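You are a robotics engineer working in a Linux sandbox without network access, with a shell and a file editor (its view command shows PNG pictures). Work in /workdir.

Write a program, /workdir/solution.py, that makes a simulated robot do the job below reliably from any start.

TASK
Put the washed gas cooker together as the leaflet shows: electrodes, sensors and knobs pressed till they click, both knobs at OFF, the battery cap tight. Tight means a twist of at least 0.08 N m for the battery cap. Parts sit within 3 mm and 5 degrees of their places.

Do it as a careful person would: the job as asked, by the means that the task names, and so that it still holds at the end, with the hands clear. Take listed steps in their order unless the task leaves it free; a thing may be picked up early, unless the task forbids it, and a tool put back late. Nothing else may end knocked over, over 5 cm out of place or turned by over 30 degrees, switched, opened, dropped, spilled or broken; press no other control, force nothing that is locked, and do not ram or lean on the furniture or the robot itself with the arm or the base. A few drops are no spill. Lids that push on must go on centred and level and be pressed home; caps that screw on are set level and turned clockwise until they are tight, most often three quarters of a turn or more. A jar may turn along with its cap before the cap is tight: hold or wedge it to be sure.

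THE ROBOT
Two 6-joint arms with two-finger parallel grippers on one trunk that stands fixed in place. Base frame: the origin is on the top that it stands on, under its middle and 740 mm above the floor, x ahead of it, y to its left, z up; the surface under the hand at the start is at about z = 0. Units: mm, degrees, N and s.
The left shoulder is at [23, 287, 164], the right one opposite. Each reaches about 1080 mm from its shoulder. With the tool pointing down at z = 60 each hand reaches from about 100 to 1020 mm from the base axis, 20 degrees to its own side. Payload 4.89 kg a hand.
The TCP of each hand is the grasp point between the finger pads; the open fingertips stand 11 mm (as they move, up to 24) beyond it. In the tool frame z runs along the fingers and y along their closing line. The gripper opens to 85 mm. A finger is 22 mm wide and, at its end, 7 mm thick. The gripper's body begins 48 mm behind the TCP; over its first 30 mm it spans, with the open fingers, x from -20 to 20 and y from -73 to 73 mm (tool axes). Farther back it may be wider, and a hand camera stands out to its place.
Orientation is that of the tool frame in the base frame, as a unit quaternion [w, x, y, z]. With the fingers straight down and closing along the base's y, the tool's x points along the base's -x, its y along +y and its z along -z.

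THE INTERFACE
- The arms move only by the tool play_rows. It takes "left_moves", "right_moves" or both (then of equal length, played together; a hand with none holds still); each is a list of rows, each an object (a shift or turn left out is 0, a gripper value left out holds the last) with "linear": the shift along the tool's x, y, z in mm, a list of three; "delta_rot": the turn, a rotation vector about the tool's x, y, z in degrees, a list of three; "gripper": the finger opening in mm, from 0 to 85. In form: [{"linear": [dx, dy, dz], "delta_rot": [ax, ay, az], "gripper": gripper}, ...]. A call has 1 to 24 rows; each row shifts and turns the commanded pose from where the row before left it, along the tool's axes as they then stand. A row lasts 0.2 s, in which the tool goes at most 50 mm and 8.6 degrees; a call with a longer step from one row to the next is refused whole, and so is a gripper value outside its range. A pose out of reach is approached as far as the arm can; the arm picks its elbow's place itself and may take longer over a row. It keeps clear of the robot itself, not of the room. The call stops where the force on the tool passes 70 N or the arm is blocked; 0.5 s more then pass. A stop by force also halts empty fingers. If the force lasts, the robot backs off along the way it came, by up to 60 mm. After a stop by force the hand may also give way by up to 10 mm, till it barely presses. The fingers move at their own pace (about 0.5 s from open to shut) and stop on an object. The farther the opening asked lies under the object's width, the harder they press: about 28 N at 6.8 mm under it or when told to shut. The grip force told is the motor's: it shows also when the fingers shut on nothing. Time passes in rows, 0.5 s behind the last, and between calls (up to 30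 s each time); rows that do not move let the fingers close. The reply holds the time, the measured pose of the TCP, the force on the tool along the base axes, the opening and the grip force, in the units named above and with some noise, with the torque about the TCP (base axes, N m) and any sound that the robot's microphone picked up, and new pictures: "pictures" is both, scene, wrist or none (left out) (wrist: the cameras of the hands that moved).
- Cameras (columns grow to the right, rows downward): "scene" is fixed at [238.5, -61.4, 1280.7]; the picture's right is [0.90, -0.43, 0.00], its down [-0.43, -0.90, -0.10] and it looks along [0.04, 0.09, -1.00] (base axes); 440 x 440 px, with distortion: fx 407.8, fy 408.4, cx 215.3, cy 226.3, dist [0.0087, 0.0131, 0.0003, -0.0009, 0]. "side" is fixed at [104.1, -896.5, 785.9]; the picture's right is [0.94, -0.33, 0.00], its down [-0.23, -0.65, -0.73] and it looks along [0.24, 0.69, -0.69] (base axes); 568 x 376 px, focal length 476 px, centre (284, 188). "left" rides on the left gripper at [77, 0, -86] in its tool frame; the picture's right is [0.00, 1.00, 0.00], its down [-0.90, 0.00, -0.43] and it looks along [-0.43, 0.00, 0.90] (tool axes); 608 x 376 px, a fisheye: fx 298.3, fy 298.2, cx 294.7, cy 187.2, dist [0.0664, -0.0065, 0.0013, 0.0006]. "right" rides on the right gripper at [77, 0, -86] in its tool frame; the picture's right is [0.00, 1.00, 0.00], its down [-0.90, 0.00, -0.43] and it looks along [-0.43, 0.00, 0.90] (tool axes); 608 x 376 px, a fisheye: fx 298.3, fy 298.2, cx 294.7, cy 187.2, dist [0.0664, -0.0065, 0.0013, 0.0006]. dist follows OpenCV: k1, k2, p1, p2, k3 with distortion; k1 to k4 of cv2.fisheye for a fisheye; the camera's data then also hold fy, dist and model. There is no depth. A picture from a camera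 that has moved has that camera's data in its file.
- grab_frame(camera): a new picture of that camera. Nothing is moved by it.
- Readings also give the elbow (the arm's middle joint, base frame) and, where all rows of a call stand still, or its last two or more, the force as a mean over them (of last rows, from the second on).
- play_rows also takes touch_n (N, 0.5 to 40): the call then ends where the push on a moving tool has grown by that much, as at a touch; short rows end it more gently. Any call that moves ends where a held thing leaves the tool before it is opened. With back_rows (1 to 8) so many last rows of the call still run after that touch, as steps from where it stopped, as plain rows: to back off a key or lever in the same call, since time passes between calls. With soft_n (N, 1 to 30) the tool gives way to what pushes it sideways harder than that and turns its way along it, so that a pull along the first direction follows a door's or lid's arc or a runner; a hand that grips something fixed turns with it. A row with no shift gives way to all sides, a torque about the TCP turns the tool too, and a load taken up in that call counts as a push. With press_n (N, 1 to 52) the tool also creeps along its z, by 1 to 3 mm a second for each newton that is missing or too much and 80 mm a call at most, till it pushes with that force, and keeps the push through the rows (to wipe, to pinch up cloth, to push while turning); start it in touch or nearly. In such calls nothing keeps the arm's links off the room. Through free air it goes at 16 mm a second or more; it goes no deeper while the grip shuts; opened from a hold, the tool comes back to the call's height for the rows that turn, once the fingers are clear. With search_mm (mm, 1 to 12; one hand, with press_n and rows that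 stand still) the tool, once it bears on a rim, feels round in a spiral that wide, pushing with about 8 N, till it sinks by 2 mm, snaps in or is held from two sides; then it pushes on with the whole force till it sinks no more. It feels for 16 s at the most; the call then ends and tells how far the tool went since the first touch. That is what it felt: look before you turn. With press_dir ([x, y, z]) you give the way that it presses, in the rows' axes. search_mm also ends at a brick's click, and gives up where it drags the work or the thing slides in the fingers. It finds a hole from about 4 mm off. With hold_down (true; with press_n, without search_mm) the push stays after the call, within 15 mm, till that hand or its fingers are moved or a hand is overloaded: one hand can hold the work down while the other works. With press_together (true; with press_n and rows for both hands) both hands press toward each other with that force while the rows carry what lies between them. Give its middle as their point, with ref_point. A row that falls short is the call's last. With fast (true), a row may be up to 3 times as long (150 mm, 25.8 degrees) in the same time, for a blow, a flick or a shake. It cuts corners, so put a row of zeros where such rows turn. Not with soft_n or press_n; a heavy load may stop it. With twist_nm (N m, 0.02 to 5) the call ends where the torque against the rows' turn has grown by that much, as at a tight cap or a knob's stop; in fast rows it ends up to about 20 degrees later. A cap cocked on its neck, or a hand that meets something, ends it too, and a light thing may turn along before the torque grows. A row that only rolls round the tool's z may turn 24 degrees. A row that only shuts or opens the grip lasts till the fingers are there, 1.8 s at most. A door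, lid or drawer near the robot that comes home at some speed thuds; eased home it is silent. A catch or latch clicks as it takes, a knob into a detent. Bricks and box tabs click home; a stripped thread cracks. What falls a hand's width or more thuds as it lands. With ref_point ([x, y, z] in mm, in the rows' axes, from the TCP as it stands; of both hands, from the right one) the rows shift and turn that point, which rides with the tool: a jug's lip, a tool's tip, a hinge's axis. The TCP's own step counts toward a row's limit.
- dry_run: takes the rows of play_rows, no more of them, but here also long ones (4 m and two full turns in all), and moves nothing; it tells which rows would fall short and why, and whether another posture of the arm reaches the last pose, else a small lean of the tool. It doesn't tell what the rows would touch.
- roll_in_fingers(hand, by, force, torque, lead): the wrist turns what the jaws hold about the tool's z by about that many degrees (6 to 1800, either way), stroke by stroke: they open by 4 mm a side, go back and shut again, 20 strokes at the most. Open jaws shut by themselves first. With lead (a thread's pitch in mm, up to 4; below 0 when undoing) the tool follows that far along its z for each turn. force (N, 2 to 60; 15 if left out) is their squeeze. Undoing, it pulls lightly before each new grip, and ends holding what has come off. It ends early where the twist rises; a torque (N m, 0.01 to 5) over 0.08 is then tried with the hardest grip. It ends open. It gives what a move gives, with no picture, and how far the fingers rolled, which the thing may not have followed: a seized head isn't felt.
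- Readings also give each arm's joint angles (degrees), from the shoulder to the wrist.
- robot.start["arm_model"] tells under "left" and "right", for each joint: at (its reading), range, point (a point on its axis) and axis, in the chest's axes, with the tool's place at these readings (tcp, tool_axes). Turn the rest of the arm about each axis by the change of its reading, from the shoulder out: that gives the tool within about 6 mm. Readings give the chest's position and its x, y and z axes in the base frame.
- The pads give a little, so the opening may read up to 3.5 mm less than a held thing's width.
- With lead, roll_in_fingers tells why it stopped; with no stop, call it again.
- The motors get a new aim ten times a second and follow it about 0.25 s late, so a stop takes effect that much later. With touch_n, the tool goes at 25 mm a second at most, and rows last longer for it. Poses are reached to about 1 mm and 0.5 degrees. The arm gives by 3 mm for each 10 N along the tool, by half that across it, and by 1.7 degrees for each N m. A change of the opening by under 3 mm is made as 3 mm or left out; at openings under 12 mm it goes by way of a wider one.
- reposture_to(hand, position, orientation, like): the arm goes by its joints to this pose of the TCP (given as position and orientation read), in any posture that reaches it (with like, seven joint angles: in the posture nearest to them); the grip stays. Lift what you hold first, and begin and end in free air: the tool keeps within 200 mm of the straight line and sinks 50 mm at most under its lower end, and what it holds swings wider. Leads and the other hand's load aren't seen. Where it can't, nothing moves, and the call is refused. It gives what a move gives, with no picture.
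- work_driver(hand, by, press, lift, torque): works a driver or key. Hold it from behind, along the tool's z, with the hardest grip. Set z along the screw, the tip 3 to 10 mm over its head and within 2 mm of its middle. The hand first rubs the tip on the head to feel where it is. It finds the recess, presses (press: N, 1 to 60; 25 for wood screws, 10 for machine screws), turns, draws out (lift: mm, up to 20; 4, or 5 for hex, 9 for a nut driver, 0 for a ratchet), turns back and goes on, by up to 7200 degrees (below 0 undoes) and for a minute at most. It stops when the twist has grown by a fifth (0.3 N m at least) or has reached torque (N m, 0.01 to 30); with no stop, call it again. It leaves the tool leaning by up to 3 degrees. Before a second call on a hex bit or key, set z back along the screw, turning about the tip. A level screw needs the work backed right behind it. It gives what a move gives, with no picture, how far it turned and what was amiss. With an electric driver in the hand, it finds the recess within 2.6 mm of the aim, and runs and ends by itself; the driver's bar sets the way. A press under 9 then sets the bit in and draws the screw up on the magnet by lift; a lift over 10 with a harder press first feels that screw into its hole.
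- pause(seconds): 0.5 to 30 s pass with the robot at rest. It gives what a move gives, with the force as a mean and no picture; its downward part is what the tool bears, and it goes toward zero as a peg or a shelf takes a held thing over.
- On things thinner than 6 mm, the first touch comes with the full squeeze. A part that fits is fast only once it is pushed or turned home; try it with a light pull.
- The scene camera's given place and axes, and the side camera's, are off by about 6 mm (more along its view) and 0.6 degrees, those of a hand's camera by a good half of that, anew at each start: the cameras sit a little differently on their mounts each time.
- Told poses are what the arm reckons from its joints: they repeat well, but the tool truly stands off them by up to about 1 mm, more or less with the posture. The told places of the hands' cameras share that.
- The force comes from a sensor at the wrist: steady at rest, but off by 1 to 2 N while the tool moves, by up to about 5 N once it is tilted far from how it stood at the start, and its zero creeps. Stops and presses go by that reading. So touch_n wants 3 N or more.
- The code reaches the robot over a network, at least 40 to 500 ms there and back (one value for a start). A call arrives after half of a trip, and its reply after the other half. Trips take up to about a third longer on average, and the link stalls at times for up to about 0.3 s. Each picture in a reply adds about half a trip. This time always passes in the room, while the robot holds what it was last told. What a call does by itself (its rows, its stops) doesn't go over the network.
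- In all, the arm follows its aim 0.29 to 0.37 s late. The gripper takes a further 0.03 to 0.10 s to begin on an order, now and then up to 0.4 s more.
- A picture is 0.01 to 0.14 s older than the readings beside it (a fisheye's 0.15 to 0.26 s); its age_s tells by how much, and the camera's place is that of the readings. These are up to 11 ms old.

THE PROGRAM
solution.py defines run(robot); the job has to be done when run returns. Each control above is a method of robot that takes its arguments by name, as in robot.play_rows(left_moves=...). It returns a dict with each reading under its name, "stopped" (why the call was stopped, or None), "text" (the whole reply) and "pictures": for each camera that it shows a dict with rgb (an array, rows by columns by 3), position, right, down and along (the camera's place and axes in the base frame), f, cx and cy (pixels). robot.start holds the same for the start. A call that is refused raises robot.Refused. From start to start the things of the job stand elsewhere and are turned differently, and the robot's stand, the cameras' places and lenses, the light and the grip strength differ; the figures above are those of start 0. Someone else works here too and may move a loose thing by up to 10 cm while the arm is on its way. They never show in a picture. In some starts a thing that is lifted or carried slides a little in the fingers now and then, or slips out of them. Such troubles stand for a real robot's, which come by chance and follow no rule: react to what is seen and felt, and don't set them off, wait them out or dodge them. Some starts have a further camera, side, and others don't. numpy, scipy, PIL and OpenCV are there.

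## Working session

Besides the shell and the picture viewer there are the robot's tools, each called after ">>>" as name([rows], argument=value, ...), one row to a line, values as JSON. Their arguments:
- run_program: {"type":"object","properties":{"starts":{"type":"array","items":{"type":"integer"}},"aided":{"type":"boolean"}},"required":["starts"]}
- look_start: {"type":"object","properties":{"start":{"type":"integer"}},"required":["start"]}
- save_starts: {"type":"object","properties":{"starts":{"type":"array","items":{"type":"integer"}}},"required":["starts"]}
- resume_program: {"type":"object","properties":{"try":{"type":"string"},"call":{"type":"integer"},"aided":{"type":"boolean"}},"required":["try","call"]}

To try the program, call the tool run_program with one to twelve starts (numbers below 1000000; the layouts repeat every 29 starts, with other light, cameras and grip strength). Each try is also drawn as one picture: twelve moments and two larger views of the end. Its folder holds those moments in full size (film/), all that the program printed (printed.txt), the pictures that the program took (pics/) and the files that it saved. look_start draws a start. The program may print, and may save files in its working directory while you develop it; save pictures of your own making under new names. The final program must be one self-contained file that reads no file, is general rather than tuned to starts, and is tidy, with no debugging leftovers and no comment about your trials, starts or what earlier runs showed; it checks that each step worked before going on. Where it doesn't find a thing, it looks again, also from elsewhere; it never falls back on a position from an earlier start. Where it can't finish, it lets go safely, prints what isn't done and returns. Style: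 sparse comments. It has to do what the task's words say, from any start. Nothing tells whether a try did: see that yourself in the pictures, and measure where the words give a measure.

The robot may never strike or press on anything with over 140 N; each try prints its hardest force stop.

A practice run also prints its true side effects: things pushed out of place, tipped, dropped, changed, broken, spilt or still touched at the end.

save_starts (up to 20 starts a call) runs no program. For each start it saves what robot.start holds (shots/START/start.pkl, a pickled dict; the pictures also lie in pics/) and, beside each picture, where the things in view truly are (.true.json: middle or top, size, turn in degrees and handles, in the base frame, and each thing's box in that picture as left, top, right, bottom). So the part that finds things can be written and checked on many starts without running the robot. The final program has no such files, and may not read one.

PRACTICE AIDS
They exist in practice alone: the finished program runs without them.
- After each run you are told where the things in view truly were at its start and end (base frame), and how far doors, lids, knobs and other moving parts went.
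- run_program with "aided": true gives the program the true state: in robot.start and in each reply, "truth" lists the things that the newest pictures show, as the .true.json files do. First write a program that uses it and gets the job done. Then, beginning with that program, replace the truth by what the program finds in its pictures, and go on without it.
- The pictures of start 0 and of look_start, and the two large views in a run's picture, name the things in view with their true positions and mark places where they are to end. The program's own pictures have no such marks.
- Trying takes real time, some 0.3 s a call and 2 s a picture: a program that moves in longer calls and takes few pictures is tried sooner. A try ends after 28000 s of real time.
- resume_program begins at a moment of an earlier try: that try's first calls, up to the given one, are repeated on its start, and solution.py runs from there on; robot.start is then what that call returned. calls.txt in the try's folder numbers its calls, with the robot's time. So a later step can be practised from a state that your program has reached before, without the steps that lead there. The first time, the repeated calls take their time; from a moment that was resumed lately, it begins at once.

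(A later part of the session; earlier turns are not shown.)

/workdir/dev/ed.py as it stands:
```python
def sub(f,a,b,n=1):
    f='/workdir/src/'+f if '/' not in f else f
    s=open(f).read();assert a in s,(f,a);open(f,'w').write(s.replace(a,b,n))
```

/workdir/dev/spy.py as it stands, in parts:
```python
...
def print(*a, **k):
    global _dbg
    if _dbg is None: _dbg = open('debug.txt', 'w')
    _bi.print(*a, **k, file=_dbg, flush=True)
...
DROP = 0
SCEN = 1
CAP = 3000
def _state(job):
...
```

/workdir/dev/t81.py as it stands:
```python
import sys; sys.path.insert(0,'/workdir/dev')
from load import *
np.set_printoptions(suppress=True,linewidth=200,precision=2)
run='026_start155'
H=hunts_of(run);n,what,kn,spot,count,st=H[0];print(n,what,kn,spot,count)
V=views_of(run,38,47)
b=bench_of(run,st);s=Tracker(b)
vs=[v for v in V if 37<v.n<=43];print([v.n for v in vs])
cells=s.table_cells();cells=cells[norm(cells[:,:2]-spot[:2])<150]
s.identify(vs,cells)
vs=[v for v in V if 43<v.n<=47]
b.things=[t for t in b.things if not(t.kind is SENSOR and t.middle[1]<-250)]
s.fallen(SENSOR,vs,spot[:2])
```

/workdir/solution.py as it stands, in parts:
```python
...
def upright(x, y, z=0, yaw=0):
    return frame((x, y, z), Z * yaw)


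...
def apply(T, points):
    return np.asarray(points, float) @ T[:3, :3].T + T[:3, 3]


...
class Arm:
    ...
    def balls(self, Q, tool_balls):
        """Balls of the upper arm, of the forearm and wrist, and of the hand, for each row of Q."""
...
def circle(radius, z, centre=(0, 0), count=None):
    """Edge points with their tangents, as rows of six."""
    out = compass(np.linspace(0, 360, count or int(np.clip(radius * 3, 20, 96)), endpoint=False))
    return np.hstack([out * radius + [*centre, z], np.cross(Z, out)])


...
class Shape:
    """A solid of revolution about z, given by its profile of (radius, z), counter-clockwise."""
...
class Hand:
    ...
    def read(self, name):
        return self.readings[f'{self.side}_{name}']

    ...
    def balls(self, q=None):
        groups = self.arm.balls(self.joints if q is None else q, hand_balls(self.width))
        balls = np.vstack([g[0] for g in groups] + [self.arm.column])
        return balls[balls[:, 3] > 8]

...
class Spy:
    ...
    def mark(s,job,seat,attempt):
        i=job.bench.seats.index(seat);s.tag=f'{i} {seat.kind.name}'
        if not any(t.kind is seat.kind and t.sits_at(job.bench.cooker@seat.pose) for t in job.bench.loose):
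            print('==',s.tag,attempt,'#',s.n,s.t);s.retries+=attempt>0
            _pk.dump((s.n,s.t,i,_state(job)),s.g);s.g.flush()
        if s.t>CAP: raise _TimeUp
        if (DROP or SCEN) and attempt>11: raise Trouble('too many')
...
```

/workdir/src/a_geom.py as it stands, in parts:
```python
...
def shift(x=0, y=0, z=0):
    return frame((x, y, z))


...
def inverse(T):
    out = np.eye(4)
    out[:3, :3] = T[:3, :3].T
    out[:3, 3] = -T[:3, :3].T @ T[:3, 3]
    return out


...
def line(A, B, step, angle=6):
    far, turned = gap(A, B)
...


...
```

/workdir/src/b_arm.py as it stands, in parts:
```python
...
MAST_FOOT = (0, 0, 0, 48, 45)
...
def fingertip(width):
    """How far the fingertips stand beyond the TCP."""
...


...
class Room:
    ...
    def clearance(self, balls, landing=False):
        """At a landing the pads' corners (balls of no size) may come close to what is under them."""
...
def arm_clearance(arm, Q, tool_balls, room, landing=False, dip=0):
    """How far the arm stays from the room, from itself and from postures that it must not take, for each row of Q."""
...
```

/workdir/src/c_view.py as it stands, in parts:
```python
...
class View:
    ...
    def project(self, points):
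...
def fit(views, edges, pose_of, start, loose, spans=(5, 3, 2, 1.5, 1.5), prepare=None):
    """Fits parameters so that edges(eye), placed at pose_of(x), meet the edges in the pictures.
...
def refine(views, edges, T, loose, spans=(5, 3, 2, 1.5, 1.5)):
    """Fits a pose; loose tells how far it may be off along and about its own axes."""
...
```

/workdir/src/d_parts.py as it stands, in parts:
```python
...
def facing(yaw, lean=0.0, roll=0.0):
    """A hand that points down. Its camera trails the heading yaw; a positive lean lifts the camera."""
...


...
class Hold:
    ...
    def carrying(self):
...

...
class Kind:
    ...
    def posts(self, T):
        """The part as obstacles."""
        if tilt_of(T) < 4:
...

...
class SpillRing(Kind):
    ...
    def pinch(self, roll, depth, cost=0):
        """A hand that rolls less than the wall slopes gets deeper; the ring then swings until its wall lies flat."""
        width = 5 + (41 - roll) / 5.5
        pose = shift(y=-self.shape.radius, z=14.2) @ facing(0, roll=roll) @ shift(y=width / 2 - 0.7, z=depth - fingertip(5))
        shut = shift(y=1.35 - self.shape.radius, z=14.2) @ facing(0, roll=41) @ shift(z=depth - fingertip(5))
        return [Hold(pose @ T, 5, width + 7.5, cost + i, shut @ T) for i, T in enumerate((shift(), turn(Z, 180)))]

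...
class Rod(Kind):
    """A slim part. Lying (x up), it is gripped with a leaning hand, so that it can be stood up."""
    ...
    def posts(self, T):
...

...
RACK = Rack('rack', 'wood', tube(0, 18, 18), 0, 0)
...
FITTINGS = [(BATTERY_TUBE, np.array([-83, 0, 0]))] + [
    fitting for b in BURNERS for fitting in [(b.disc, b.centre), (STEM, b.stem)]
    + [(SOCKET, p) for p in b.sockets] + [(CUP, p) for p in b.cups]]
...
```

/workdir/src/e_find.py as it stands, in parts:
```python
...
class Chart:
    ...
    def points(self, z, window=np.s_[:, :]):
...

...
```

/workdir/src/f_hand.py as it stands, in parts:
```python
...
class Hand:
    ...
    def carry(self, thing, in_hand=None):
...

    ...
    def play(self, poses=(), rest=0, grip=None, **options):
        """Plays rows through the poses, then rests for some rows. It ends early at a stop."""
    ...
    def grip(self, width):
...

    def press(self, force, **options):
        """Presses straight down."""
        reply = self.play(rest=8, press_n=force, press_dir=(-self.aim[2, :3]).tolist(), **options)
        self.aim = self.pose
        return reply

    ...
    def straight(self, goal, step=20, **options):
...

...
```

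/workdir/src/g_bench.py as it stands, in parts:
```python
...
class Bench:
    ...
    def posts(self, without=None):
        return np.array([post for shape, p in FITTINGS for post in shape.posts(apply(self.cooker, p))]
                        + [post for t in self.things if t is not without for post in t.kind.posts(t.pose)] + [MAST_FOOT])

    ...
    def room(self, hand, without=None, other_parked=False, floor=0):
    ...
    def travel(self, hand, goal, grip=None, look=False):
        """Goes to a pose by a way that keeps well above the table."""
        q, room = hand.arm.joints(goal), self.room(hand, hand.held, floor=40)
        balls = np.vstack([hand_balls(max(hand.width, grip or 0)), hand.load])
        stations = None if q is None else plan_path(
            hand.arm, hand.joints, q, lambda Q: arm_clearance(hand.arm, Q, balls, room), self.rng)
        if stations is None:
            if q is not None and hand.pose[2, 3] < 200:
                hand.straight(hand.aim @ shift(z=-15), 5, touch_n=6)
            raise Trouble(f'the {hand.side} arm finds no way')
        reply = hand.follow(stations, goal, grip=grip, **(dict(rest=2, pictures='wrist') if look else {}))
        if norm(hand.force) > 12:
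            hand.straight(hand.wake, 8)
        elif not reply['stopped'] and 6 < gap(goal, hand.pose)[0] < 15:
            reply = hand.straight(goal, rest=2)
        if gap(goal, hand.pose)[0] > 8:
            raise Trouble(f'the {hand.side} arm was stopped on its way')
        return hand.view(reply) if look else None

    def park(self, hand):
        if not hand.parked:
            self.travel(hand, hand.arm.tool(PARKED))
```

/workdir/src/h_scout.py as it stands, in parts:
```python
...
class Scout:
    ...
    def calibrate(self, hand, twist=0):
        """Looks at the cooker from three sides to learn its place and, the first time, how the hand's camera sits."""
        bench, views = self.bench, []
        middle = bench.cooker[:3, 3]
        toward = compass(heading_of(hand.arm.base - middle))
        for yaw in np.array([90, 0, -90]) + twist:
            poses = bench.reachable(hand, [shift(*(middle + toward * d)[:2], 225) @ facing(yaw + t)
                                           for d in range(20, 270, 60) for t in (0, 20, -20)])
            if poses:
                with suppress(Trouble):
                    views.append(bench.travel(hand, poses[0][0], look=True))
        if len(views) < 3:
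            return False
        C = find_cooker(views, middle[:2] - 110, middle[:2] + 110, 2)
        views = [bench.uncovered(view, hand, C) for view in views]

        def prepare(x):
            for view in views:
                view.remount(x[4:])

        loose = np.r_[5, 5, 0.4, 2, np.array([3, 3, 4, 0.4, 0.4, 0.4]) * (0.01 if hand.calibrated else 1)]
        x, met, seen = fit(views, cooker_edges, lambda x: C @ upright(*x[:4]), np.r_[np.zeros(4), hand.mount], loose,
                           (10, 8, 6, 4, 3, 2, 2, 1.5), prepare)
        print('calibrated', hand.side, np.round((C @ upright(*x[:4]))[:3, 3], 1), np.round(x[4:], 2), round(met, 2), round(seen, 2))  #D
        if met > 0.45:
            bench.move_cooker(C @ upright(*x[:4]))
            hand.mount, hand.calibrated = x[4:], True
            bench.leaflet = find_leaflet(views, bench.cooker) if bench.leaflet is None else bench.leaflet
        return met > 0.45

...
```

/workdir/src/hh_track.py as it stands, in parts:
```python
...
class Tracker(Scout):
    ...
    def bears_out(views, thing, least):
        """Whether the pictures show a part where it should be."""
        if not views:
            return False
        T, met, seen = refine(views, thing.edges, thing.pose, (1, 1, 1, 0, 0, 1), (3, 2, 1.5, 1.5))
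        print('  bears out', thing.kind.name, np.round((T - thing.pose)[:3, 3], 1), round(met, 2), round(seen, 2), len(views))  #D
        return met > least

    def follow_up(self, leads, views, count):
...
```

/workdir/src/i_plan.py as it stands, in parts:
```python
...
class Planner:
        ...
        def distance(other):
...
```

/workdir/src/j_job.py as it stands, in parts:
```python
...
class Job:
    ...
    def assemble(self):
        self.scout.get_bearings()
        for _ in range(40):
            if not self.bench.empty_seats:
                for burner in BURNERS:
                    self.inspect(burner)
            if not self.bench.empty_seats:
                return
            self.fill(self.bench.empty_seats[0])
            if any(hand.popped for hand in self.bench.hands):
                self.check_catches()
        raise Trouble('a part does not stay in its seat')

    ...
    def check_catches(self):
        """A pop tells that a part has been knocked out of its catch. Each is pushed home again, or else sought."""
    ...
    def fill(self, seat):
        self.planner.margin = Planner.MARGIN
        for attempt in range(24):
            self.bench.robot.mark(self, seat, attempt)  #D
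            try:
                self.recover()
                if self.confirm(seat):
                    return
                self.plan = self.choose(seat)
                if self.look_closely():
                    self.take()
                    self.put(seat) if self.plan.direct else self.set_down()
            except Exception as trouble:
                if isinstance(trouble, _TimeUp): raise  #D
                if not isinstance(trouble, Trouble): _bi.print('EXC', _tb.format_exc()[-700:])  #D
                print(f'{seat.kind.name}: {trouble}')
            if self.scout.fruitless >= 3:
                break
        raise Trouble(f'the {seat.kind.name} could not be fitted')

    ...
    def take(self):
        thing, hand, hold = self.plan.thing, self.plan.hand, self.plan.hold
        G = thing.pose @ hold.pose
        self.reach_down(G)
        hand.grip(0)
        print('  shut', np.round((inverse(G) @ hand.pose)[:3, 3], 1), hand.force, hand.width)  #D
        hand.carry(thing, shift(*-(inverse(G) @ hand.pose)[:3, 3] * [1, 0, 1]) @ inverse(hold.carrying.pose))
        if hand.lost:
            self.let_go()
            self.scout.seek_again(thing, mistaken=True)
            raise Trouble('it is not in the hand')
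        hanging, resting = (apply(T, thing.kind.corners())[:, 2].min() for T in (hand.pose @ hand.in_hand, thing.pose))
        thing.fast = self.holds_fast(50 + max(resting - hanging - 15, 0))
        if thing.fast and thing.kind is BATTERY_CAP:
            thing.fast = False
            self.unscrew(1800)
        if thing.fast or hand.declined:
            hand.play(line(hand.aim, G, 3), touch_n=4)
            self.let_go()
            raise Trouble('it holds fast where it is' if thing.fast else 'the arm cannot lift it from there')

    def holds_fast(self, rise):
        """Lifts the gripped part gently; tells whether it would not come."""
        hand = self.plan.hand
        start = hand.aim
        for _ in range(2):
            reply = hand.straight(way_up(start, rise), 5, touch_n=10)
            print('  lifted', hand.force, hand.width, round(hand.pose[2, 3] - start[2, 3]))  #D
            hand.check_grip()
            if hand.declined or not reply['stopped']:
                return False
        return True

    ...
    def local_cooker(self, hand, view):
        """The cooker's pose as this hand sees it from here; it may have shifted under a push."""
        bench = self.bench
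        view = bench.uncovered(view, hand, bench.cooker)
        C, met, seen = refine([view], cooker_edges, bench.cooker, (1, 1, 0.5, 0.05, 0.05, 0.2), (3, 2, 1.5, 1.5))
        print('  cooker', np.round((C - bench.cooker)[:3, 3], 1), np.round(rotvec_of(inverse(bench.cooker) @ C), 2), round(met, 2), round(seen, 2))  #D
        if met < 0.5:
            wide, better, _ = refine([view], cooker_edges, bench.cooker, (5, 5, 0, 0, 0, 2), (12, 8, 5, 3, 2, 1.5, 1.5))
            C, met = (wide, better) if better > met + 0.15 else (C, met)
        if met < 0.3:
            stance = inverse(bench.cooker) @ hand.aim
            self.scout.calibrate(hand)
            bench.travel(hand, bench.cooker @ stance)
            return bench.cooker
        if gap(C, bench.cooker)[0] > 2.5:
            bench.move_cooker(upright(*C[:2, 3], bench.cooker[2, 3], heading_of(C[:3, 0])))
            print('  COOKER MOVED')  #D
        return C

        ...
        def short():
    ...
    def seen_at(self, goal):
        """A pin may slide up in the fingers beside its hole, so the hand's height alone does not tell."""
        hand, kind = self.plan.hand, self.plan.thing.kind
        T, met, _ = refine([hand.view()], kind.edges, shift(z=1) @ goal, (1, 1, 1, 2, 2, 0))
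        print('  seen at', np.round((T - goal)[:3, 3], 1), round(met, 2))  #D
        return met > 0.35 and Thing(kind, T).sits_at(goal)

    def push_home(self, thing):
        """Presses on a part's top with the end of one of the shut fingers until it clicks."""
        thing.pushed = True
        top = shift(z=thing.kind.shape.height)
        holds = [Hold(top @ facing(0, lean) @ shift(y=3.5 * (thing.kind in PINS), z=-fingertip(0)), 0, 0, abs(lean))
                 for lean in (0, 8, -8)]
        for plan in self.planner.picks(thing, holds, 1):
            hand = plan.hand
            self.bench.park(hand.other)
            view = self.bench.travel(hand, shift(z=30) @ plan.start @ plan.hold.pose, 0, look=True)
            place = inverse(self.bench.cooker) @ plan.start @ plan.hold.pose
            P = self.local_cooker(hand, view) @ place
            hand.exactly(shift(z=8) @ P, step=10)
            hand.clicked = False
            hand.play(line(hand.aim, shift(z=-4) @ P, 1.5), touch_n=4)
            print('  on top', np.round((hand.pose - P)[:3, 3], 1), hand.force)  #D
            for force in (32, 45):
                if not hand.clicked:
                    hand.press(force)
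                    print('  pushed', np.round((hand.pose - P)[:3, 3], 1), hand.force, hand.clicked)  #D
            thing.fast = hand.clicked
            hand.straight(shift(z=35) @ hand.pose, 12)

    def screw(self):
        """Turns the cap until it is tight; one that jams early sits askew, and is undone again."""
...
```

```bash
cd /workdir && python3 - <<'E'
import sys; sys.path.insert(0,'dev')
from ed import sub
sub('src/g_bench.py','''                hand.straight(hand.aim @ shift(z=-15), 5, touch_n=6)
''','''                self.edge_away(hand, balls)
''')
sub('src/g_bench.py','''    def park(self, hand):''','''    def edge_away(self, hand, balls):
        """Backs the hand off a little, or else moves it whichever way gives the arm most room."""
        steps = [shift(*15 * way) @ hand.aim for way in (-hand.aim[:3, 2], Z, X, -X, Y, -Y)]
        pairs = [(T, q) for T, q in zip(steps, map(hand.arm.joints, steps)) if q is not None]
        if pairs:
            clear = arm_clearance(hand.arm, np.array([q for _, q in pairs]), balls, self.room(hand, hand.held))
            hand.straight(pairs[np.minimum(clear, 12).argmax()][0], 5, touch_n=6)

    def park(self, hand):''')
sub('src/j_job.py','''            for force in (32, 45):
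                if not hand.clicked:
                    hand.press(force)
                    print('  pushed', np.round((hand.pose - P)[:3, 3], 1), hand.force, hand.clicked)  #D
            thing.fast = hand.clicked
            hand.straight(shift(z=35) @ hand.pose, 12)
''','''            if not hand.clicked:
                hand.press(33)
                print('  pushed', np.round((hand.pose - P)[:3, 3], 1), hand.force, hand.clicked)  #D
            thing.fast |= hand.clicked
            eased = shift(*1.4 * (hand.pose - P)[:2, 3], 4) @ hand.aim  # a finger that slid off must not drag the pin up
            hand.play([eased] + line(eased, shift(z=40) @ eased, 6))
''')
sub('src/j_job.py','''        hand.grip(0)
        print('  shut', np.round((inverse(G) @ hand.pose)[:3, 3], 1), hand.force, hand.width)  #D
        hand.carry(thing, shift(*-(inverse(G) @ hand.pose)[:3, 3] * [1, 0, 1]) @ inverse(hold.carrying.pose))
        if hand.lost:
''','''        gripped = hand.shut_on(hold.width)
        print('  shut', np.round((inverse(G) @ hand.pose)[:3, 3], 1), hand.force, hand.width)  #D
        hand.carry(thing, shift(*-(inverse(G) @ hand.pose)[:3, 3] * [1, 0, 1]) @ inverse(hold.carrying.pose))
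        if hand.lost or not gripped:
''')
sub('src/f_hand.py','''    def press(self, force, **options):''','''    def shut_on(self, width):
        """Tells whether something that wide was there. Empty fingers grow longer as they shut, so they stop short."""
        if width > 40:
            self.grip(width - 11)
            if self.width < width - 9:
                return False
        self.grip(0)
        return True

    def press(self, force, **options):''')
E
grep -n "fast" src/*.py | grep -v "#D"; cat src/i_plan.py; cat src/a_geom.py | sed -n 1,90p
```

```text
src/d_parts.py:452:    fast: bool = False
src/j_job.py:26:        thing.seated = thing.fast = thing.pushed = False
src/j_job.py:77:                if thing.kind.clicks and not thing.fast and not thing.pushed:
src/j_job.py:79:                if thing.fast or not (thing.kind.clicks or thing.kind is BATTERY_CAP):
src/j_job.py:176:        thing.fast = self.holds_fast(50 + max(resting - hanging - 15, 0))
src/j_job.py:177:        if thing.fast and thing.kind is BATTERY_CAP:
src/j_job.py:178:            thing.fast = False
src/j_job.py:180:        if thing.fast or hand.declined:
src/j_job.py:183:            raise Trouble('it holds fast where it is' if thing.fast else 'the arm cannot lift it from there')
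src/j_job.py:185:    def holds_fast(self, rise):
src/j_job.py:303:        thing.fast, thing.pushed = hand.clicked or kind is BATTERY_CAP, False
src/j_job.py:314:        sure = thing.fast or kind is BATTERY  # the battery can go that deep nowhere else
src/j_job.py:387:            thing.fast |= hand.clicked


# ---------------------------------------------------------------- choosing a grip

@dataclass
class Plan:
    """A hand takes a thing from the pose start to the pose end: to its seat if direct, else to a spot on the table."""
    thing: Thing
    hand: Hand
    hold: Hold
    start: np.ndarray
    end: np.ndarray
    cost: float
    direct: bool = True

    def adopt(self):
        """A round thing is planned for in turned poses; this hands the turn over to the hold."""
        twist = inverse(self.thing.pose) @ self.start
        self.hold, self.start, self.end = self.hold.turned(twist), self.thing.pose, self.end @ inverse(twist)
        return self


class Planner:
    MARGIN = 0.8

    def __init__(self, bench):
        self.bench = bench
        self.margin = self.MARGIN

    def options(self, kind, holds):
        """Each hold for each hand, with a long or a short approach, and its cost; the cheapest first."""
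        options = [(hold.cost + cost + 4 * (not hand.other.parked), replace(hold, back=back), hand) for hold in holds
                   for back, cost in ((kind.look_back, 0), (22, 12)) for hand in self.bench.ready_hands]
        return sorted(options, key=lambda option: option[0])

    def ease(self, hand, thing, hold, poses):
        """A cost for gripping the thing at each pose, with the ways there and back: infinite without room."""
        costs, ways = np.full(len(poses), np.inf), {}
        for i, T in enumerate(np.array(poses) @ hold.pose):
            stops = T, T @ shift(z=-18), T @ shift(z=-hold.back), way_up(T, 50)
            way = list(itertools.takewhile(lambda q: q is not None, map(hand.arm.joints, stops)))
            if len(way) == 4 and np.ptp(way, axis=0).max() < 60:
                ways[i] = way
        if ways:
            Q, room = np.array(list(ways.values())), self.bench.room(hand, thing, other_parked=True)
            balls = np.vstack([hand_balls(hold.width), hand_balls(hold.opening)[4:]])
            dip = 50 * (thing.kind.clicks and tilt_of(poses[0]) < 20)  # the forearm sinks when a leaning hand presses
            clear = arm_clearance(hand.arm, Q.reshape(-1, 6), balls, room, True, dip).reshape(-1, 4).min(1)
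            roll = np.abs(Q[:, 0, 5])
            strain = roll / 70 + np.maximum(roll - 155, 0) / 2 + np.abs(Q[:, 0, 1]) / 30
            costs[list(ways)] = np.where(clear > self.margin, 40 / np.clip(clear, 1, 14) + 8 * np.maximum(1 - clear, 0)
                                         + strain, np.inf)
        return costs

    def direct(self, thing, goal, starts=None, start_costs=0):
        """The easiest way to take a thing, where it is or from one of the starts, to its goal. May be None."""
        kind, best = thing.kind, None
        starts = thing.turned() if starts is None else starts
        ends = np.array([goal @ turn(Z, a) for a in kind.turns])
        for cost, hold, hand in self.options(kind, kind.holds(Thing(kind, starts[0]))):
            if best and cost + 6 > best.cost:
                break
            picks = self.ease(hand, thing, hold, starts) + start_costs
            if cost + picks.min() + 3 >= (best.cost if best else np.inf):
                continue
            places = self.ease(hand, thing, hold.carrying, shift(z=kind.drop + hold.drop) @ ends)
            keyed = kind is KNOB and len(starts) == len(ends)
            i, j = [np.argmin(picks + places)] * 2 if keyed else (np.argmin(picks), np.argmin(places))
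            cost += picks[i] + places[j]
            if cost < (best.cost if best else np.inf):
                best = Plan(thing, hand, hold, starts[i], ends[j], cost)
        return best

    def free_spots(self, thing, near):
        """Places on the table with room round them (x, y, z, cost), the best first."""
        bench = self.bench
        grid = np.array(list(itertools.product(range(130, 700, 20), range(-520, 521, 20), [0])), float)
        grid[:, 1] += bench.cooker[1, 3]
        room = bench.room(bench.hands[0], thing, floor=-np.inf)
        room.balls = np.vstack([MAST] + [hand.arm.column + [0, 0, 0, 90] for hand in bench.hands])
        probes = np.column_stack([grid, np.full(len(grid), max(thing.kind.shape.radius, 17) + 20)])
        room_left = room.clearance(probes[:, None]) + 20
        costs, spots = norm(grid - near) / 60 + np.maximum(45 - room_left, 0) / 2, []
        for i in np.argsort(costs):
            if len(spots) < 18 and room_left[i] > 12 and all(norm(grid[i] - spot[:3]) > 70 for spot in spots):
                spots.append(np.r_[grid[i], costs[i]])
        return np.reshape(spots, (-1, 4))

    def landings(self, plan, spots, tilt=0):
        """The poses in which the plan's hand can set its thing down on the spots, and their costs."""
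        kind = plan.thing.kind
        rests = [LYING] if plan.thing.lying else [shift()]
        if tilt:
            fingers = plan.hold.pose[:3, 2]
            rests = [turn(Y, tilt) @ turn(Z, a - heading_of(fingers)) for a in (0, 180)]
        poses = np.array([upright(*spot[:3], yaw) @ kind.laid(rest)
                          for spot in spots for rest in rests for yaw in range(0, 360, 30)]).reshape(-1, 4, 4)
        costs = self.ease(plan.hand, plan.thing, plan.hold.carrying, shift(z=2.5 + kind.drop) @ poses)
        costs += np.repeat(spots[:, 3], 12 * len(rests))
        return poses[costs < np.inf], costs[costs < np.inf]

    def somewhere(self, plan):
        """A pose on the table for a thing that the hand has to get rid of."""
        spots = self.free_spots(plan.thing, plan.hand.pose[:3, 3])
        for tilt in (0, 30, 60, 90, 180):
            poses, costs = self.landings(plan, spots, tilt)
            if len(poses):
                return poses[costs.argmin()]
        return plan.start

    def picks(self, thing, holds, count):
        """The easiest ways to grip a thing."""
        picks, starts = [], thing.turned()
        for cost, hold, hand in self.options(thing.kind, holds):
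            if len(picks) >= count and cost + 3 > picks[count - 1].cost:
                break
            costs = self.ease(hand, thing, hold, starts) + cost
            if costs.min() < np.inf:
                picks.append(Plan(thing, hand, hold, starts[costs.argmin()], None, costs.min(), direct=False))
                picks.sort(key=lambda plan: plan.cost)
        return picks[:count]

    def lifts(self, thing, count):
        """Ways to grip a thing that is only to be moved; in a tight place, odd ones are tried too."""
        return (self.picks(thing, thing.kind.shifting_holds(thing), count)
                or self.picks(thing, thing.kind.shifting_holds(thing, self.bench.rng), count))

    def by_way_of_table(self, thing, goal):
        """A way to move a thing to a spot on the table from which it can be taken to its goal. May be None."""
        spots = self.free_spots(thing, (thing.middle + goal[:3, 3]) / 2)
        for plan, some in itertools.product(self.lifts(thing, 5), (spots[:6], spots[6:])):
            poses, costs = self.landings(plan, some)
            onward = len(poses) and self.direct(thing, goal, poses, costs)
            if onward:
                return replace(plan, end=onward.start, cost=plan.cost + onward.cost)
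        return None

    def clearing(self, thing):
        """A way to take away a loose neighbour that leaves no room for the fingers. May be None."""
        def distance(other):
            return min(norm(thing.middle[:2] - post[:2]) - post[3] for post in other.kind.posts(other.pose))

        for other in sorted(self.bench.loose, key=distance):
            racked = isinstance(other.kind, Rod) and not other.lying and other.pose[2, 3] > 2
            if distance(other) < thing.kind.shape.radius + 50 and other is not thing and other.kind is not RACK and not racked:
                spots = self.free_spots(other, other.middle)
                spots = spots[norm(spots[:, :2] - thing.middle[:2]) > other.kind.shape.radius + 110]
                for plan in self.picks(other, other.kind.shifting_holds(other), 4):
                    poses, costs = self.landings(plan, spots, 180 * other.overturned)
                    if len(poses):
                        return replace(plan, end=poses[costs.argmin()])
        return None

    def turning_over(self, thing):
        """A way to stand an overturned thing on its edge, leaning so that it falls right way up. May be None."""
        if thing.lying or not thing.perched:
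            return None
        spots = self.free_spots(thing, thing.middle)[:8]
        cramped = self.bench.over_cooker(thing.middle, 45) or thing.pose[2, 3] > thing.kind.shape.height + 5
        for tilt, plan in itertools.product((50, 62, 72, 90, 180)[:5 if cramped else 4], self.lifts(thing, 40)):
            poses, costs = self.landings(plan, spots, tilt)
            if len(poses):
                return replace(plan, end=poses[costs.argmin()])
        return None
"""Puts the washed gas cooker together, step by step as its leaflet shows. Units: mm, degrees, N."""
import copy
import itertools
from contextlib import suppress
from dataclasses import dataclass, replace

import cv2
import numpy as np
from scipy.optimize import linear_sum_assignment
from scipy.spatial.transform import Rotation

X, Y, Z = np.eye(3)


class Trouble(Exception):
    """A step did not work out."""


# ---------------------------------------------------------------- frames

def frame(position=(0, 0, 0), rotvec=(0, 0, 0)):
    T = np.eye(4)
    T[:3, :3] = cv2.Rodrigues(np.radians(np.asarray(rotvec, float)))[0]
    T[:3, 3] = position
    return T


def shift(x=0, y=0, z=0):
    return frame((x, y, z))


def turn(axis, angle):
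    return frame(rotvec=axis * angle)


def upright(x, y, z=0, yaw=0):
    return frame((x, y, z), Z * yaw)


def inverse(T):
    out = np.eye(4)
    out[:3, :3] = T[:3, :3].T
    out[:3, 3] = -T[:3, :3].T @ T[:3, 3]
    return out


def apply(T, points):
    return np.asarray(points, float) @ T[:3, :3].T + T[:3, 3]


def rotvec_of(T):
    return Rotation.from_matrix(T[:3, :3]).as_rotvec(degrees=True)


def heading_of(vector):
    return np.degrees(np.arctan2(vector[1], vector[0]))


def tilt_of(T):
    return np.degrees(np.arccos(np.clip(T[2, 2], -1, 1)))


def wrap(angle, period=360):
    return (angle + period / 2) % period - period / 2


def norm(v, axis=-1):
    return np.linalg.norm(v, axis=axis)


def gap(A, B):
    """Distance and angle between two poses."""
    D = inverse(A) @ B
    return norm(D[:3, 3]), norm(rotvec_of(D))


def between(A, B, share, turn_share=None):
    D = inverse(A) @ B
    return A @ frame(D[:3, 3] * share, rotvec_of(D) * (share if turn_share is None else turn_share))


def line(A, B, step, angle=6):
    far, turned = gap(A, B)
    n = int(max(1, np.ceil(far / step), np.ceil(turned / angle)))
    return [between(A, B, (i + 1) / n) for i in range(n)]


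def compass(angles):
    a = np.radians(np.asarray(angles, float))
    return np.stack([np.cos(a), np.sin(a), 0 * a], -1)
```

```bash
cd /workdir && python3 - <<'E'
import sys; sys.path.insert(0,'dev')
from ed import sub
sub('src/j_job.py','''            if any(hand.popped for hand in self.bench.hands):
                self.check_catches()
''','''            for _ in range(2):
                if any(hand.popped for hand in self.bench.hands):
                    self.check_catches()
''')
E
cat > final.sh <<'E'
#!/bin/bash
cd /workdir; cat src/*.py | grep -v '#D$' > solution.py; python3 -m py_compile solution.py
E
chmod +x final.sh; ./final.sh; wc -l solution.py; awk 'length>120{print FILENAME": "FNR": "length}' solution.py; python3 -m pyflakes solution.py 2>&1 | head
cat > dev/unused.py <<'E'
import ast,collections,re
src=open('/workdir/solution.py').read();tree=ast.parse(src)
for f in ast.walk(tree):
    if isinstance(f,ast.FunctionDef):
        st={n.id for n in ast.walk(f) if isinstance(n,ast.Name) and isinstance(n.ctx,ast.Store)}
        ld={n.id for n in ast.walk(f) if isinstance(n,ast.Name) and isinstance(n.ctx,ast.Load)}
        args={a.arg for a in f.args.args+f.args.kwonlyargs}-{'self'}
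        u=(st-ld)-{'_'}
        if u: print('var',f.name,f.lineno,u)
        if args-ld: print('arg',f.name,f.lineno,args-ld)
words=collections.Counter(re.findall(r'\w+',src))
for n in ast.walk(tree):
    if isinstance(n,(ast.FunctionDef,ast.ClassDef)) and words[n.name]<2: print('def',n.name)
    if isinstance(n,ast.Attribute) and isinstance(n.ctx,ast.Store) and words[n.attr]<2: print('attr',n.attr,n.lineno)
for n in tree.body:
    if isinstance(n,ast.Assign):
        for t in ast.walk(n):
            if isinstance(t,ast.Name) and isinstance(t.ctx,ast.Store) and words[t.id]<2: print('global',t.id)
ld={n.attr for n in ast.walk(tree) if isinstance(n,ast.Attribute) and isinstance(n.ctx,ast.Load)}
print({n.attr for n in ast.walk(tree) if isinstance(n,ast.Attribute) and isinstance(n.ctx,ast.Store)}-ld)
E
python3 dev/unused.py; cat src/c_view.py; sed -n 90,200p src/a_geom.py
```

```text
2516 solution.py
solution.py: 161: 122
solution.py: 698: 124
solution.py: 898: 121
solution.py: 1125: 127
solution.py: 1464: 121
solution.py: 1857: 121
solution.py: 1896: 121
solution.py: 2103: 127
solution.py: 2402: 121
solution.py: 2485: 121
python3.13: No module named pyflakes
var hide_robot 365 {'uv'}
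arg patches 606 {'lying'}
arg holds 662 {'thing'}
arg shifting_holds 708 {'rng'}
arg holds 763 {'thing'}
arg shifting_holds 767 {'rng'}
arg patches 779 {'lying'}
arg skin 873 {'eye'}
arg edges 879 {'eye'}
var calibrate 1563 {'seen'}
var bears_out 1800 {'seen', 'T'}
var fill 2175 {'attempt'}
var local_cooker 2381 {'seen'}
def run
set()


# ---------------------------------------------------------------- pictures

def sample(image, uv):
    flat = np.asarray(uv, np.float32).reshape(-1, 1, 2) if np.ndim(uv) != 3 else uv.astype(np.float32)
    return cv2.remap(image, flat, None, cv2.INTER_LINEAR).reshape(np.shape(uv)[:-1] + image.shape[2:])


def hue_of(rgb):
    """Redness and yellowness as log ratios: shadows hardly change them."""
    logs = np.log(rgb + 10)
    return logs[..., :2] - logs[..., 1:]


class View:
    """A picture with its camera. The mount is a small correction of the camera's told pose."""
    wood = None

    def __init__(self, picture, tool=None):
        self.rgb = picture['rgb'].astype(np.float32)
        self.told = np.eye(4)
        self.told[:3] = np.column_stack([picture[k] for k in ('right', 'down', 'along', 'position')])
        self.focal = np.array([picture['f'], picture.get('fy', picture['f'])])
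        self.centre = np.array([picture['cx'], picture['cy']])
        self.fisheye = picture.get('model') == 'fisheye'
        self.dist = np.array(picture.get('dist', np.zeros(5)), float)
        self.tool = tool
        self.free = np.zeros(self.rgb.shape[:2], np.uint8)
        self.free[4:-4, 4:-4] = 1
        self.remount(np.zeros(6))

    def remount(self, mount):
        self.pose = self.told @ frame(mount[:3], mount[3:])
        self.eye = self.pose[:3, 3]

    def project(self, points):
        x, y, z = np.moveaxis((points - self.eye) @ self.pose[:3, :3], -1, 0)
        k, r = self.dist, np.hypot(x, y) + 1e-9
        angle = np.minimum(np.arctan2(r, z), 1.4 if self.fisheye else 1.1)
        if self.fisheye:
            s = angle * np.polyval([*k[::-1], 1], angle ** 2) / r
            a, b = x * s, y * s
        else:
            a, b, r2 = x * np.tan(angle) / r, y * np.tan(angle) / r, np.tan(angle) ** 2
            s = np.polyval([k[4], k[1], k[0], 1], r2)
            a, b = (a * s + 2 * k[2] * a * b + k[3] * (r2 + 2 * a * a),
                    b * s + 2 * k[3] * a * b + k[2] * (r2 + 2 * b * b))
        return np.stack([a, b], -1) * self.focal + self.centre

    def shows(self, points):
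        return sample(self.free * np.float32(1), self.project(points)) > 0.99

    def hide_robot(self, arms):
        balls, (_, _, _, radius, top) = np.vstack([arms, MAST]), MAST_FOOT
        self.hide(np.vstack([circle(radius, z, count=24)[:, :3] for z in (0, top)]))
        for ball, uv in zip(balls, self.project(balls[:, :3])):
            v = ball[:3] - self.eye
            if v @ self.pose[:3, 2] > 0 and norm(v) > 1.3 * ball[3]:
                a = np.cross(v, self.pose[:3, 1] + 1e-3)
                rim = compass(np.arange(0, 360, 30))[:, :2] @ [a / norm(a), np.cross(v, a) / norm(v) / norm(a)]
                self.hide(ball[:3] + rim * ball[3] * 1.08)

    def hide(self, points):
        cv2.fillConvexPoly(self.free, cv2.convexHull(self.project(points).round().astype(np.int32)), 0)

    def without(self, *pieces):
        view = copy.copy(self)
        view.free = self.free.copy()
        for points in pieces:
            view.hide(points)
        return view

    def hide_fingers(self, width):
        tip, half = fingertip(width), width / 2
        for s in (-1, 1):
            pad = [(x, y, z) for x in (-12, 12) for y in (half - 1, half + 8.5) for z in (tip + 1, tip - 38)]
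            back = [(x, y, z) for x in (-8, 8) for y in (half + 6, half + 16) for z in (tip - 5, tip - 38)]
            links = [(x, y, z) for x in (-21, 21) for y, z in (
                (half - 1, tip - 37), (half + 36, tip - 37), (78, -62), (60, -90), (2, -90), (2, -55))]
            for corners in (pad, back, links):
                self.hide(apply(self.tool, np.array(corners) * [1, s, 1]))


# ---------------------------------------------------------------- fitting shapes to the edges in pictures

def circle(radius, z, centre=(0, 0), count=None):
    """Edge points with their tangents, as rows of six."""
    out = compass(np.linspace(0, 360, count or int(np.clip(radius * 3, 20, 96)), endpoint=False))
    return np.hstack([out * radius + [*centre, z], np.cross(Z, out)])


def segment(a, b, pitch=3.0):
    a, b = np.array(a, float), np.array(b, float)
    n = int(max(2, norm(b - a) / pitch))
    return np.hstack([a + np.outer((np.arange(n) + 0.5) / n, b - a), np.tile((b - a) / norm(b - a), (n, 1))])


def moved(T, edges):
    return np.hstack([apply(T, edges[:, :3]), edges[:, 3:] @ T[:3, :3].T])


class Shape:
    """A solid of revolution about z, given by its profile of (radius, z), counter-clockwise."""

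    def __init__(self, *profile):
        self.profile = p = np.array(profile, float)
        self.radius, self.height = p.max(0)
        self.bore = p[:, 0].min()
        grid = np.stack(np.meshgrid(np.arange(0, self.radius + 1, 0.25), np.arange(-1, self.height + 1, 0.25)), -1)
        outline = np.vstack([p, p[::-1] * [-1, 1]] if self.bore == 0 else [p]).astype(np.float32)
        self.solid = np.array([[cv2.pointPolygonTest(outline, tuple(q), True) > 0.15 for q in row] for row in grid])
        before, after = p - np.roll(p, 1, 0), np.roll(p, -1, 0) - p
        convex = (before[:, 0] * after[:, 1] > before[:, 1] * after[:, 0]) & (p[:, 0] > 0)
        self.circles = np.vstack([circle(r, z) for r, z in p[convex]])
        self.corners = np.vstack([circle(r, z, count=4 * int(r / 6 + 2))[:, :3] for r, z in p[convex]])
        self.surface = np.vstack([circle(*spot[:2], count=8 + int(spot[0]))[:, :3] for a, b in zip(p, p + after)
                                  for spot in np.linspace(a, b, int(norm(b - a) / 6 + 1), endpoint=False)])
        self.walls = [(r, z, dr / dz, dz) for (r, z), (dr, dz) in zip(p, after) if dz > 4 and abs(dr) < dz / 8 and r]

    def posts(self, foot):
        steps = [(r, z) for r, z in self.profile if np.all(self.profile >= [r, z], 1).sum() == 1]
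        return [(*foot[:2], self.bore * (self.bore > 30), r, foot[2] + z) for r, z in steps]

    def covers(self, points):
        column = np.minimum(np.hypot(points[..., 0], points[..., 1]) * 4 + 0.5, self.solid.shape[1] - 1)
        row = np.clip(points[..., 2] * 4 + 4.5, 0, self.solid.shape[0] - 1)
        return self.solid[row.astype(int), column.astype(int)]

    def in_sight(self, points, eye):
        rays = (eye - points) / norm(eye - points)[:, None]
        steps = np.arange(1, min(2 * self.radius + self.height, self.height / (abs(rays[:, 2]).min() + 0.01)), 1.2)
        return ~self.covers(points[:, None] + steps[:, None] * rays[:, None]).any(1)

    def edges(self, eye):
        """The rims and flanks that an eye sees."""
        edges, away = [self.circles], np.hypot(*eye[:2])
        for r, z, taper, height in self.walls:
            if away > r + 0.15 * abs(eye[2]):
                half = np.degrees(np.arccos(np.clip((r + taper * (eye[2] - z)) / away, -1, 1)))
                for out in compass(heading_of(eye) + np.array([half, -half])):
                    edges.append(segment(*(out * (r + taper * h) + Z * (z + h) for h in (0.7, height - 0.7)), 1.2))
        edges = np.vstack(edges)
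        return edges[self.in_sight(edges[:, :3], eye)]


def seek_edges(view, points, tangents, span):
    """Looks across each expected edge; gives pixel, normal, offset of the edge found, and a weight."""
    uv = view.project(points)
    along = view.project(points + 0.5 * tangents) - uv
    along /= norm(along)[:, None] + 1e-9
    normal = along[:, ::-1] * [1, -1]
    steps = np.arange(-span - 1.5, span + 1.6, 0.5)
    lines = uv[:, None] + steps[:, None] * normal[:, None]
    profile = sum(sample(view.rgb, lines + t * along[:, None]) for t in (-1, 0, 1)) / 3
    change = profile[:, 4:] - profile[:, :-4]
    level = profile.mean((1, 2))[:, None] + 40
    slope = np.sqrt((change ** 2).mean(-1) + 3 * change.var(-1)) / level
    steps = steps[2:-2]
    peak = (slope[:, 1:-1] >= slope[:, 2:]) & (slope[:, 1:-1] >= slope[:, :-2])
    merit = peak * slope[:, 1:-1] ** 0.7 * np.exp(-0.8 * (steps[1:-1] / span) ** 2)
    i, rows = merit.argmax(1) + 1, np.arange(len(uv))
    a, b, c = slope[rows, i - 1], slope[rows, i], slope[rows, i + 1]
    offset = steps[i] + 0.25 * np.clip((c - a) / (2 * b - a - c + 1e-6), -1, 1)
    seen = sample(view.free * np.float32(1), uv) > 0.99
    seen &= sample(view.free * np.float32(1), uv + offset[:, None] * normal) > 0.99
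    return uv, normal, offset, seen * (merit.max(1) > 0) * b ** 2 / (b ** 2 + 0.06 ** 2), seen


def fit(views, edges, pose_of, start, loose, spans=(5, 3, 2, 1.5, 1.5), prepare=None):
    """Fits parameters so that edges(eye), placed at pose_of(x), meet the edges in the pictures.

    Gives the parameters, the share of the visible edges that were met, and the share that was visible."""
    start, loose = np.array(start, float), np.array(loose, float)
    x = start.copy()

    def pixels(x, shapes):
        if prepare:
            prepare(x)
        return np.vstack([v.project(apply(pose_of(x), s[:, :3])) for v, s in zip(views, shapes)])

    for span in spans:
        T = pose_of(x)
        shapes = [edges(apply(inverse(T), v.eye)) for v in views]
        found = [seek_edges(v, apply(T, s[:, :3]), s[:, 3:] @ T[:3, :3].T, span) for v, s in zip(views, shapes)]
        uv, normal, offset, weight, seen = (np.concatenate(f) for f in zip(*found))
        J = np.stack([((pixels(x + d, shapes) - uv) * normal).sum(1) / 0.05 for d in np.eye(len(x)) * 0.05], 1)
        step, prior = np.zeros(len(x)), (0.7 / loose) ** 2
        for scale in (1, 0.5, 0.3, 0.3):
            w = weight / (1 + ((offset - J @ step) / (scale * span)) ** 2) ** 2
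            step = np.linalg.solve(J.T * w @ J + np.diag(prior), J.T * w @ offset + prior * (start - x))
        x = x + step
        pixels(x, shapes)
    met = weight * (np.abs(offset - J @ step) < 1)
    return x, met.sum() / max(seen.sum(), 1), seen.mean()


def agreement(view, edges, T):
    """The share of the visible edges that a picture bears out, and the share that is visible."""
    rows = moved(T, edges(apply(inverse(T), view.eye)))
    _, _, offset, weight, seen = seek_edges(view, rows[:, :3], rows[:, 3:], 1.5)
    return weight[np.abs(offset) < 1].sum() / max(seen.sum(), 1), seen.mean()


def refine(views, edges, T, loose, spans=(5, 3, 2, 1.5, 1.5)):
    """Fits a pose; loose tells how far it may be off along and about its own axes."""
    x, met, seen = fit(views, edges, lambda x: T @ frame(x[:3], x[3:]), np.zeros(6), np.maximum(loose, 1e-3), spans)
    return T @ frame(x[:3], x[3:]), met, seen
    return np.stack([np.cos(a), np.sin(a), 0 * a], -1)


DOWN = turn(Y, 180)
```

```bash
cd /workdir && for n in 161 698 898 1125 1464 1857 1896 2103 2402 2485; do sed -n ${n}p solution.py; done; python3 - <<'E'
import sys; sys.path.insert(0,'dev')
from ed import sub
sub('src/c_view.py','''        for ball, uv in zip(balls, self.project(balls[:, :3])):''','''        for ball in balls:''')
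sub('src/h_scout.py','''        x, met, seen = fit(views, cooker_edges, lambda x: C @ upright(*x[:4]), np.r_[np.zeros(4), hand.mount], loose,
                           (10, 8, 6, 4, 3, 2, 2, 1.5), prepare)''','''        x, met, _ = fit(views, cooker_edges, lambda x: C @ upright(*x[:4]), np.r_[np.zeros(4), hand.mount], loose,
                        (10, 8, 6, 4, 3, 2, 2, 1.5), prepare)''')
sub('src/h_scout.py','''round(met, 2), round(seen, 2))  #D''','''round(met, 2))  #D''')
sub('src/hh_track.py','''        if not views:
            return False
        T, met, seen = refine(views, thing.edges, thing.pose, (1, 1, 1, 0, 0, 1), (3, 2, 1.5, 1.5))
        print('  bears out', thing.kind.name, np.round((T - thing.pose)[:3, 3], 1), round(met, 2), round(seen, 2), len(views))  #D
        return met > least
''','''        if views: print('  bears out', thing.kind.name, round(refine(views, thing.edges, thing.pose, (1, 1, 1, 0, 0, 1), (3, 2, 1.5, 1.5))[1], 2), len(views))  #D
        return bool(views) and refine(views, thing.edges, thing.pose, (1, 1, 1, 0, 0, 1), (3, 2, 1.5, 1.5))[1] > least
''')
sub('src/j_job.py','''        for attempt in range(24):
            self.bench.robot.mark(self, seat, attempt)  #D''','''        for _ in range(24):
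            self.bench.robot.mark(self, seat, _)  #D''')
sub('src/j_job.py','''        C, met, seen = refine([view], cooker_edges, bench.cooker, (1, 1, 0.5, 0.05, 0.05, 0.2), (3, 2, 1.5, 1.5))''','''        C, met, _ = refine([view], cooker_edges, bench.cooker, (1, 1, 0.5, 0.05, 0.05, 0.2), (3, 2, 1.5, 1.5))''')
sub('src/j_job.py','''2), round(met, 2), round(seen, 2))  #D
        if met < 0.5:''','''2), round(met, 2), round(_, 2))  #D
        if met < 0.5:''')
E
```

```text
        return self.UPPER * np.sin(upper) + self.FORE * np.sin(upper + elbow) + self.WRIST * np.cos(upper + elbow - wrist)
        pose = shift(y=-self.shape.radius, z=14.2) @ facing(0, roll=roll) @ shift(y=width / 2 - 0.7, z=depth - fingertip(5))
    Rod(name, colour, Shape((0, 0), (2.1, 0), (2.1, 9), (4.4, 9), (4.4, 28), (tip, 28), (tip, 33), (0, 33)), 12.5, 9, 24)
                    total[:, *window] += weight * np.stack([(a * a - b * b).sum(-1), (2 * a * b).sum(-1), strength]) / strength
                        + [post for t in self.things if t is not without for post in t.kind.posts(t.pose)] + [MAST_FOOT])
            heights = np.maximum(heights, cv2.circle(0 * heights, (column, row), int((radius + reach) / pitch), top, -1))
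        gaps, sunk = (room.clearance(np.column_stack([points - drop * Z, 0 * points[:, 0]])[:, None]) for drop in (0, 3))
            if distance(other) < thing.kind.shape.radius + 50 and other is not thing and other.kind is not RACK and not racked:
            view = bench.travel(hand, shift(z=kind.entry + 22) @ bench.cooker @ place @ inverse(hand.in_hand), look=True)
            eased = shift(*1.4 * (hand.pose - P)[:2, 3], 4) @ hand.aim  # a finger that slid off must not drag the pin up
```

```bash
cd /workdir && python3 - <<'E'
import sys; sys.path.insert(0,'dev')
from ed import sub
sub('src/b_arm.py','''        return self.UPPER * np.sin(upper) + self.FORE * np.sin(upper + elbow) + self.WRIST * np.cos(upper + elbow - wrist)''','''        fore = upper + elbow
        return self.UPPER * np.sin(upper) + self.FORE * np.sin(fore) + self.WRIST * np.cos(fore - wrist)''')
sub('src/d_parts.py','''        width = 5 + (41 - roll) / 5.5
        pose = shift(y=-self.shape.radius, z=14.2) @ facing(0, roll=roll) @ shift(y=width / 2 - 0.7, z=depth - fingertip(5))
        shut = shift(y=1.35 - self.shape.radius, z=14.2) @ facing(0, roll=41) @ shift(z=depth - fingertip(5))
''','''        width, rim = 5 + (41 - roll) / 5.5, shift(y=-self.shape.radius, z=14.2)
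        pose = rim @ facing(0, roll=roll) @ shift(y=width / 2 - 0.7, z=depth - fingertip(5))
        shut = rim @ shift(y=1.35) @ facing(0, roll=41) @ shift(z=depth - fingertip(5))
''')
sub('src/d_parts.py','''    Rod(name, colour, Shape((0, 0), (2.1, 0), (2.1, 9), (4.4, 9), (4.4, 28), (tip, 28), (tip, 33), (0, 33)), 12.5, 9, 24)
    for name, colour, tip in (('flame sensor', 'copper', 1.8), ('spark electrode', 'white', 1.2))]''','''    Rod(name, colour, Shape((0, 0), (2.1, 0), (2.1, 9), (4.4, 9), (4.4, 28), (r, 28), (r, 33), (0, 33)), 12.5, 9, 24)
    for name, colour, r in (('flame sensor', 'copper', 1.8), ('spark electrode', 'white', 1.2))]''')
sub('src/e_find.py','''                    total[:, *window] += weight * np.stack([(a * a - b * b).sum(-1), (2 * a * b).sum(-1), strength]) / strength''','''                    parts = np.stack([(a * a - b * b).sum(-1), (2 * a * b).sum(-1), strength])
                    total[:, window[0], window[1]] += weight * parts / strength''')
sub('src/g_bench.py','''        return np.array([post for shape, p in FITTINGS for post in shape.posts(apply(self.cooker, p))]
                        + [post for t in self.things if t is not without for post in t.kind.posts(t.pose)] + [MAST_FOOT])''','''        fixed = [post for shape, p in FITTINGS for post in shape.posts(apply(self.cooker, p))] + [MAST_FOOT]
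        return np.array(fixed + [post for t in self.things if t is not without for post in t.kind.posts(t.pose)])''')
sub('src/hh_track.py','''            heights = np.maximum(heights, cv2.circle(0 * heights, (column, row), int((radius + reach) / pitch), top, -1))''','''            disc = cv2.circle(0 * heights, (column, row), int((radius + reach) / pitch), top, -1)
            heights = np.maximum(heights, disc)''')
sub('src/hh_track.py','''        gaps, sunk = (room.clearance(np.column_stack([points - drop * Z, 0 * points[:, 0]])[:, None]) for drop in (0, 3))''','''        gaps, sunk = (room.clearance(np.insert(points - drop * Z, 3, 0, 1)[:, None]) for drop in (0, 3))''')
sub('src/i_plan.py','''            if distance(other) < thing.kind.shape.radius + 50 and other is not thing and other.kind is not RACK and not racked:''','''            stays = racked or other is thing or other.kind is RACK
            if distance(other) < thing.kind.shape.radius + 50 and not stays:''')
sub('src/j_job.py','''            view = bench.travel(hand, shift(z=kind.entry + 22) @ bench.cooker @ place @ inverse(hand.in_hand), look=True)''','''            above = shift(z=kind.entry + 22) @ bench.cooker @ place
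            view = bench.travel(hand, above @ inverse(hand.in_hand), look=True)''')
sub('src/j_job.py','''# a finger that slid off must not drag the pin up''','''# else a finger that slid off drags the pin up''')
E
./final.sh; awk 'length>120{print FILENAME": "FNR": "length}' solution.py; python3 dev/unused.py | grep -v "^arg"; sed -i 's/^SCEN = 1/SCEN = 0/; s/^CAP = 3000/CAP = 3600/' dev/spy.py; ./build.sh dev/spy.py; grep -n "^SCEN\|^DROP\|^CAP" solution.py; timeout 200 python3 dev/t81.py
```

```text
def run
set()
2571:DROP = 0
2572:SCEN = 0
2573:CAP = 3600
47 examine flame sensor [ 266.72 -221.28    4.4 ] 4
[40, 41, 42]
  nudged? battery cap [ 169. -291.   12.] 0.25 0.76 [8. 0.]
  found flame sensor [ 179. -283.    4.] -63 0.47
  missing [] 3
  fallen? [ 177. -284.    4.] tilt 90 0.62 [ 0.69  2.4   0.74 -1.01 -3.84  0.    0.42]
  fallen? [ 177. -284.    4.] tilt 90 0.62 [ 0.68  2.4   0.74 -1.27 -3.79  0.    0.41]
  fallen? [ 180. -287.   13.] tilt 46 0.32 [0.4  2.22 0.52 0.57 3.24 0.   0.32]
```

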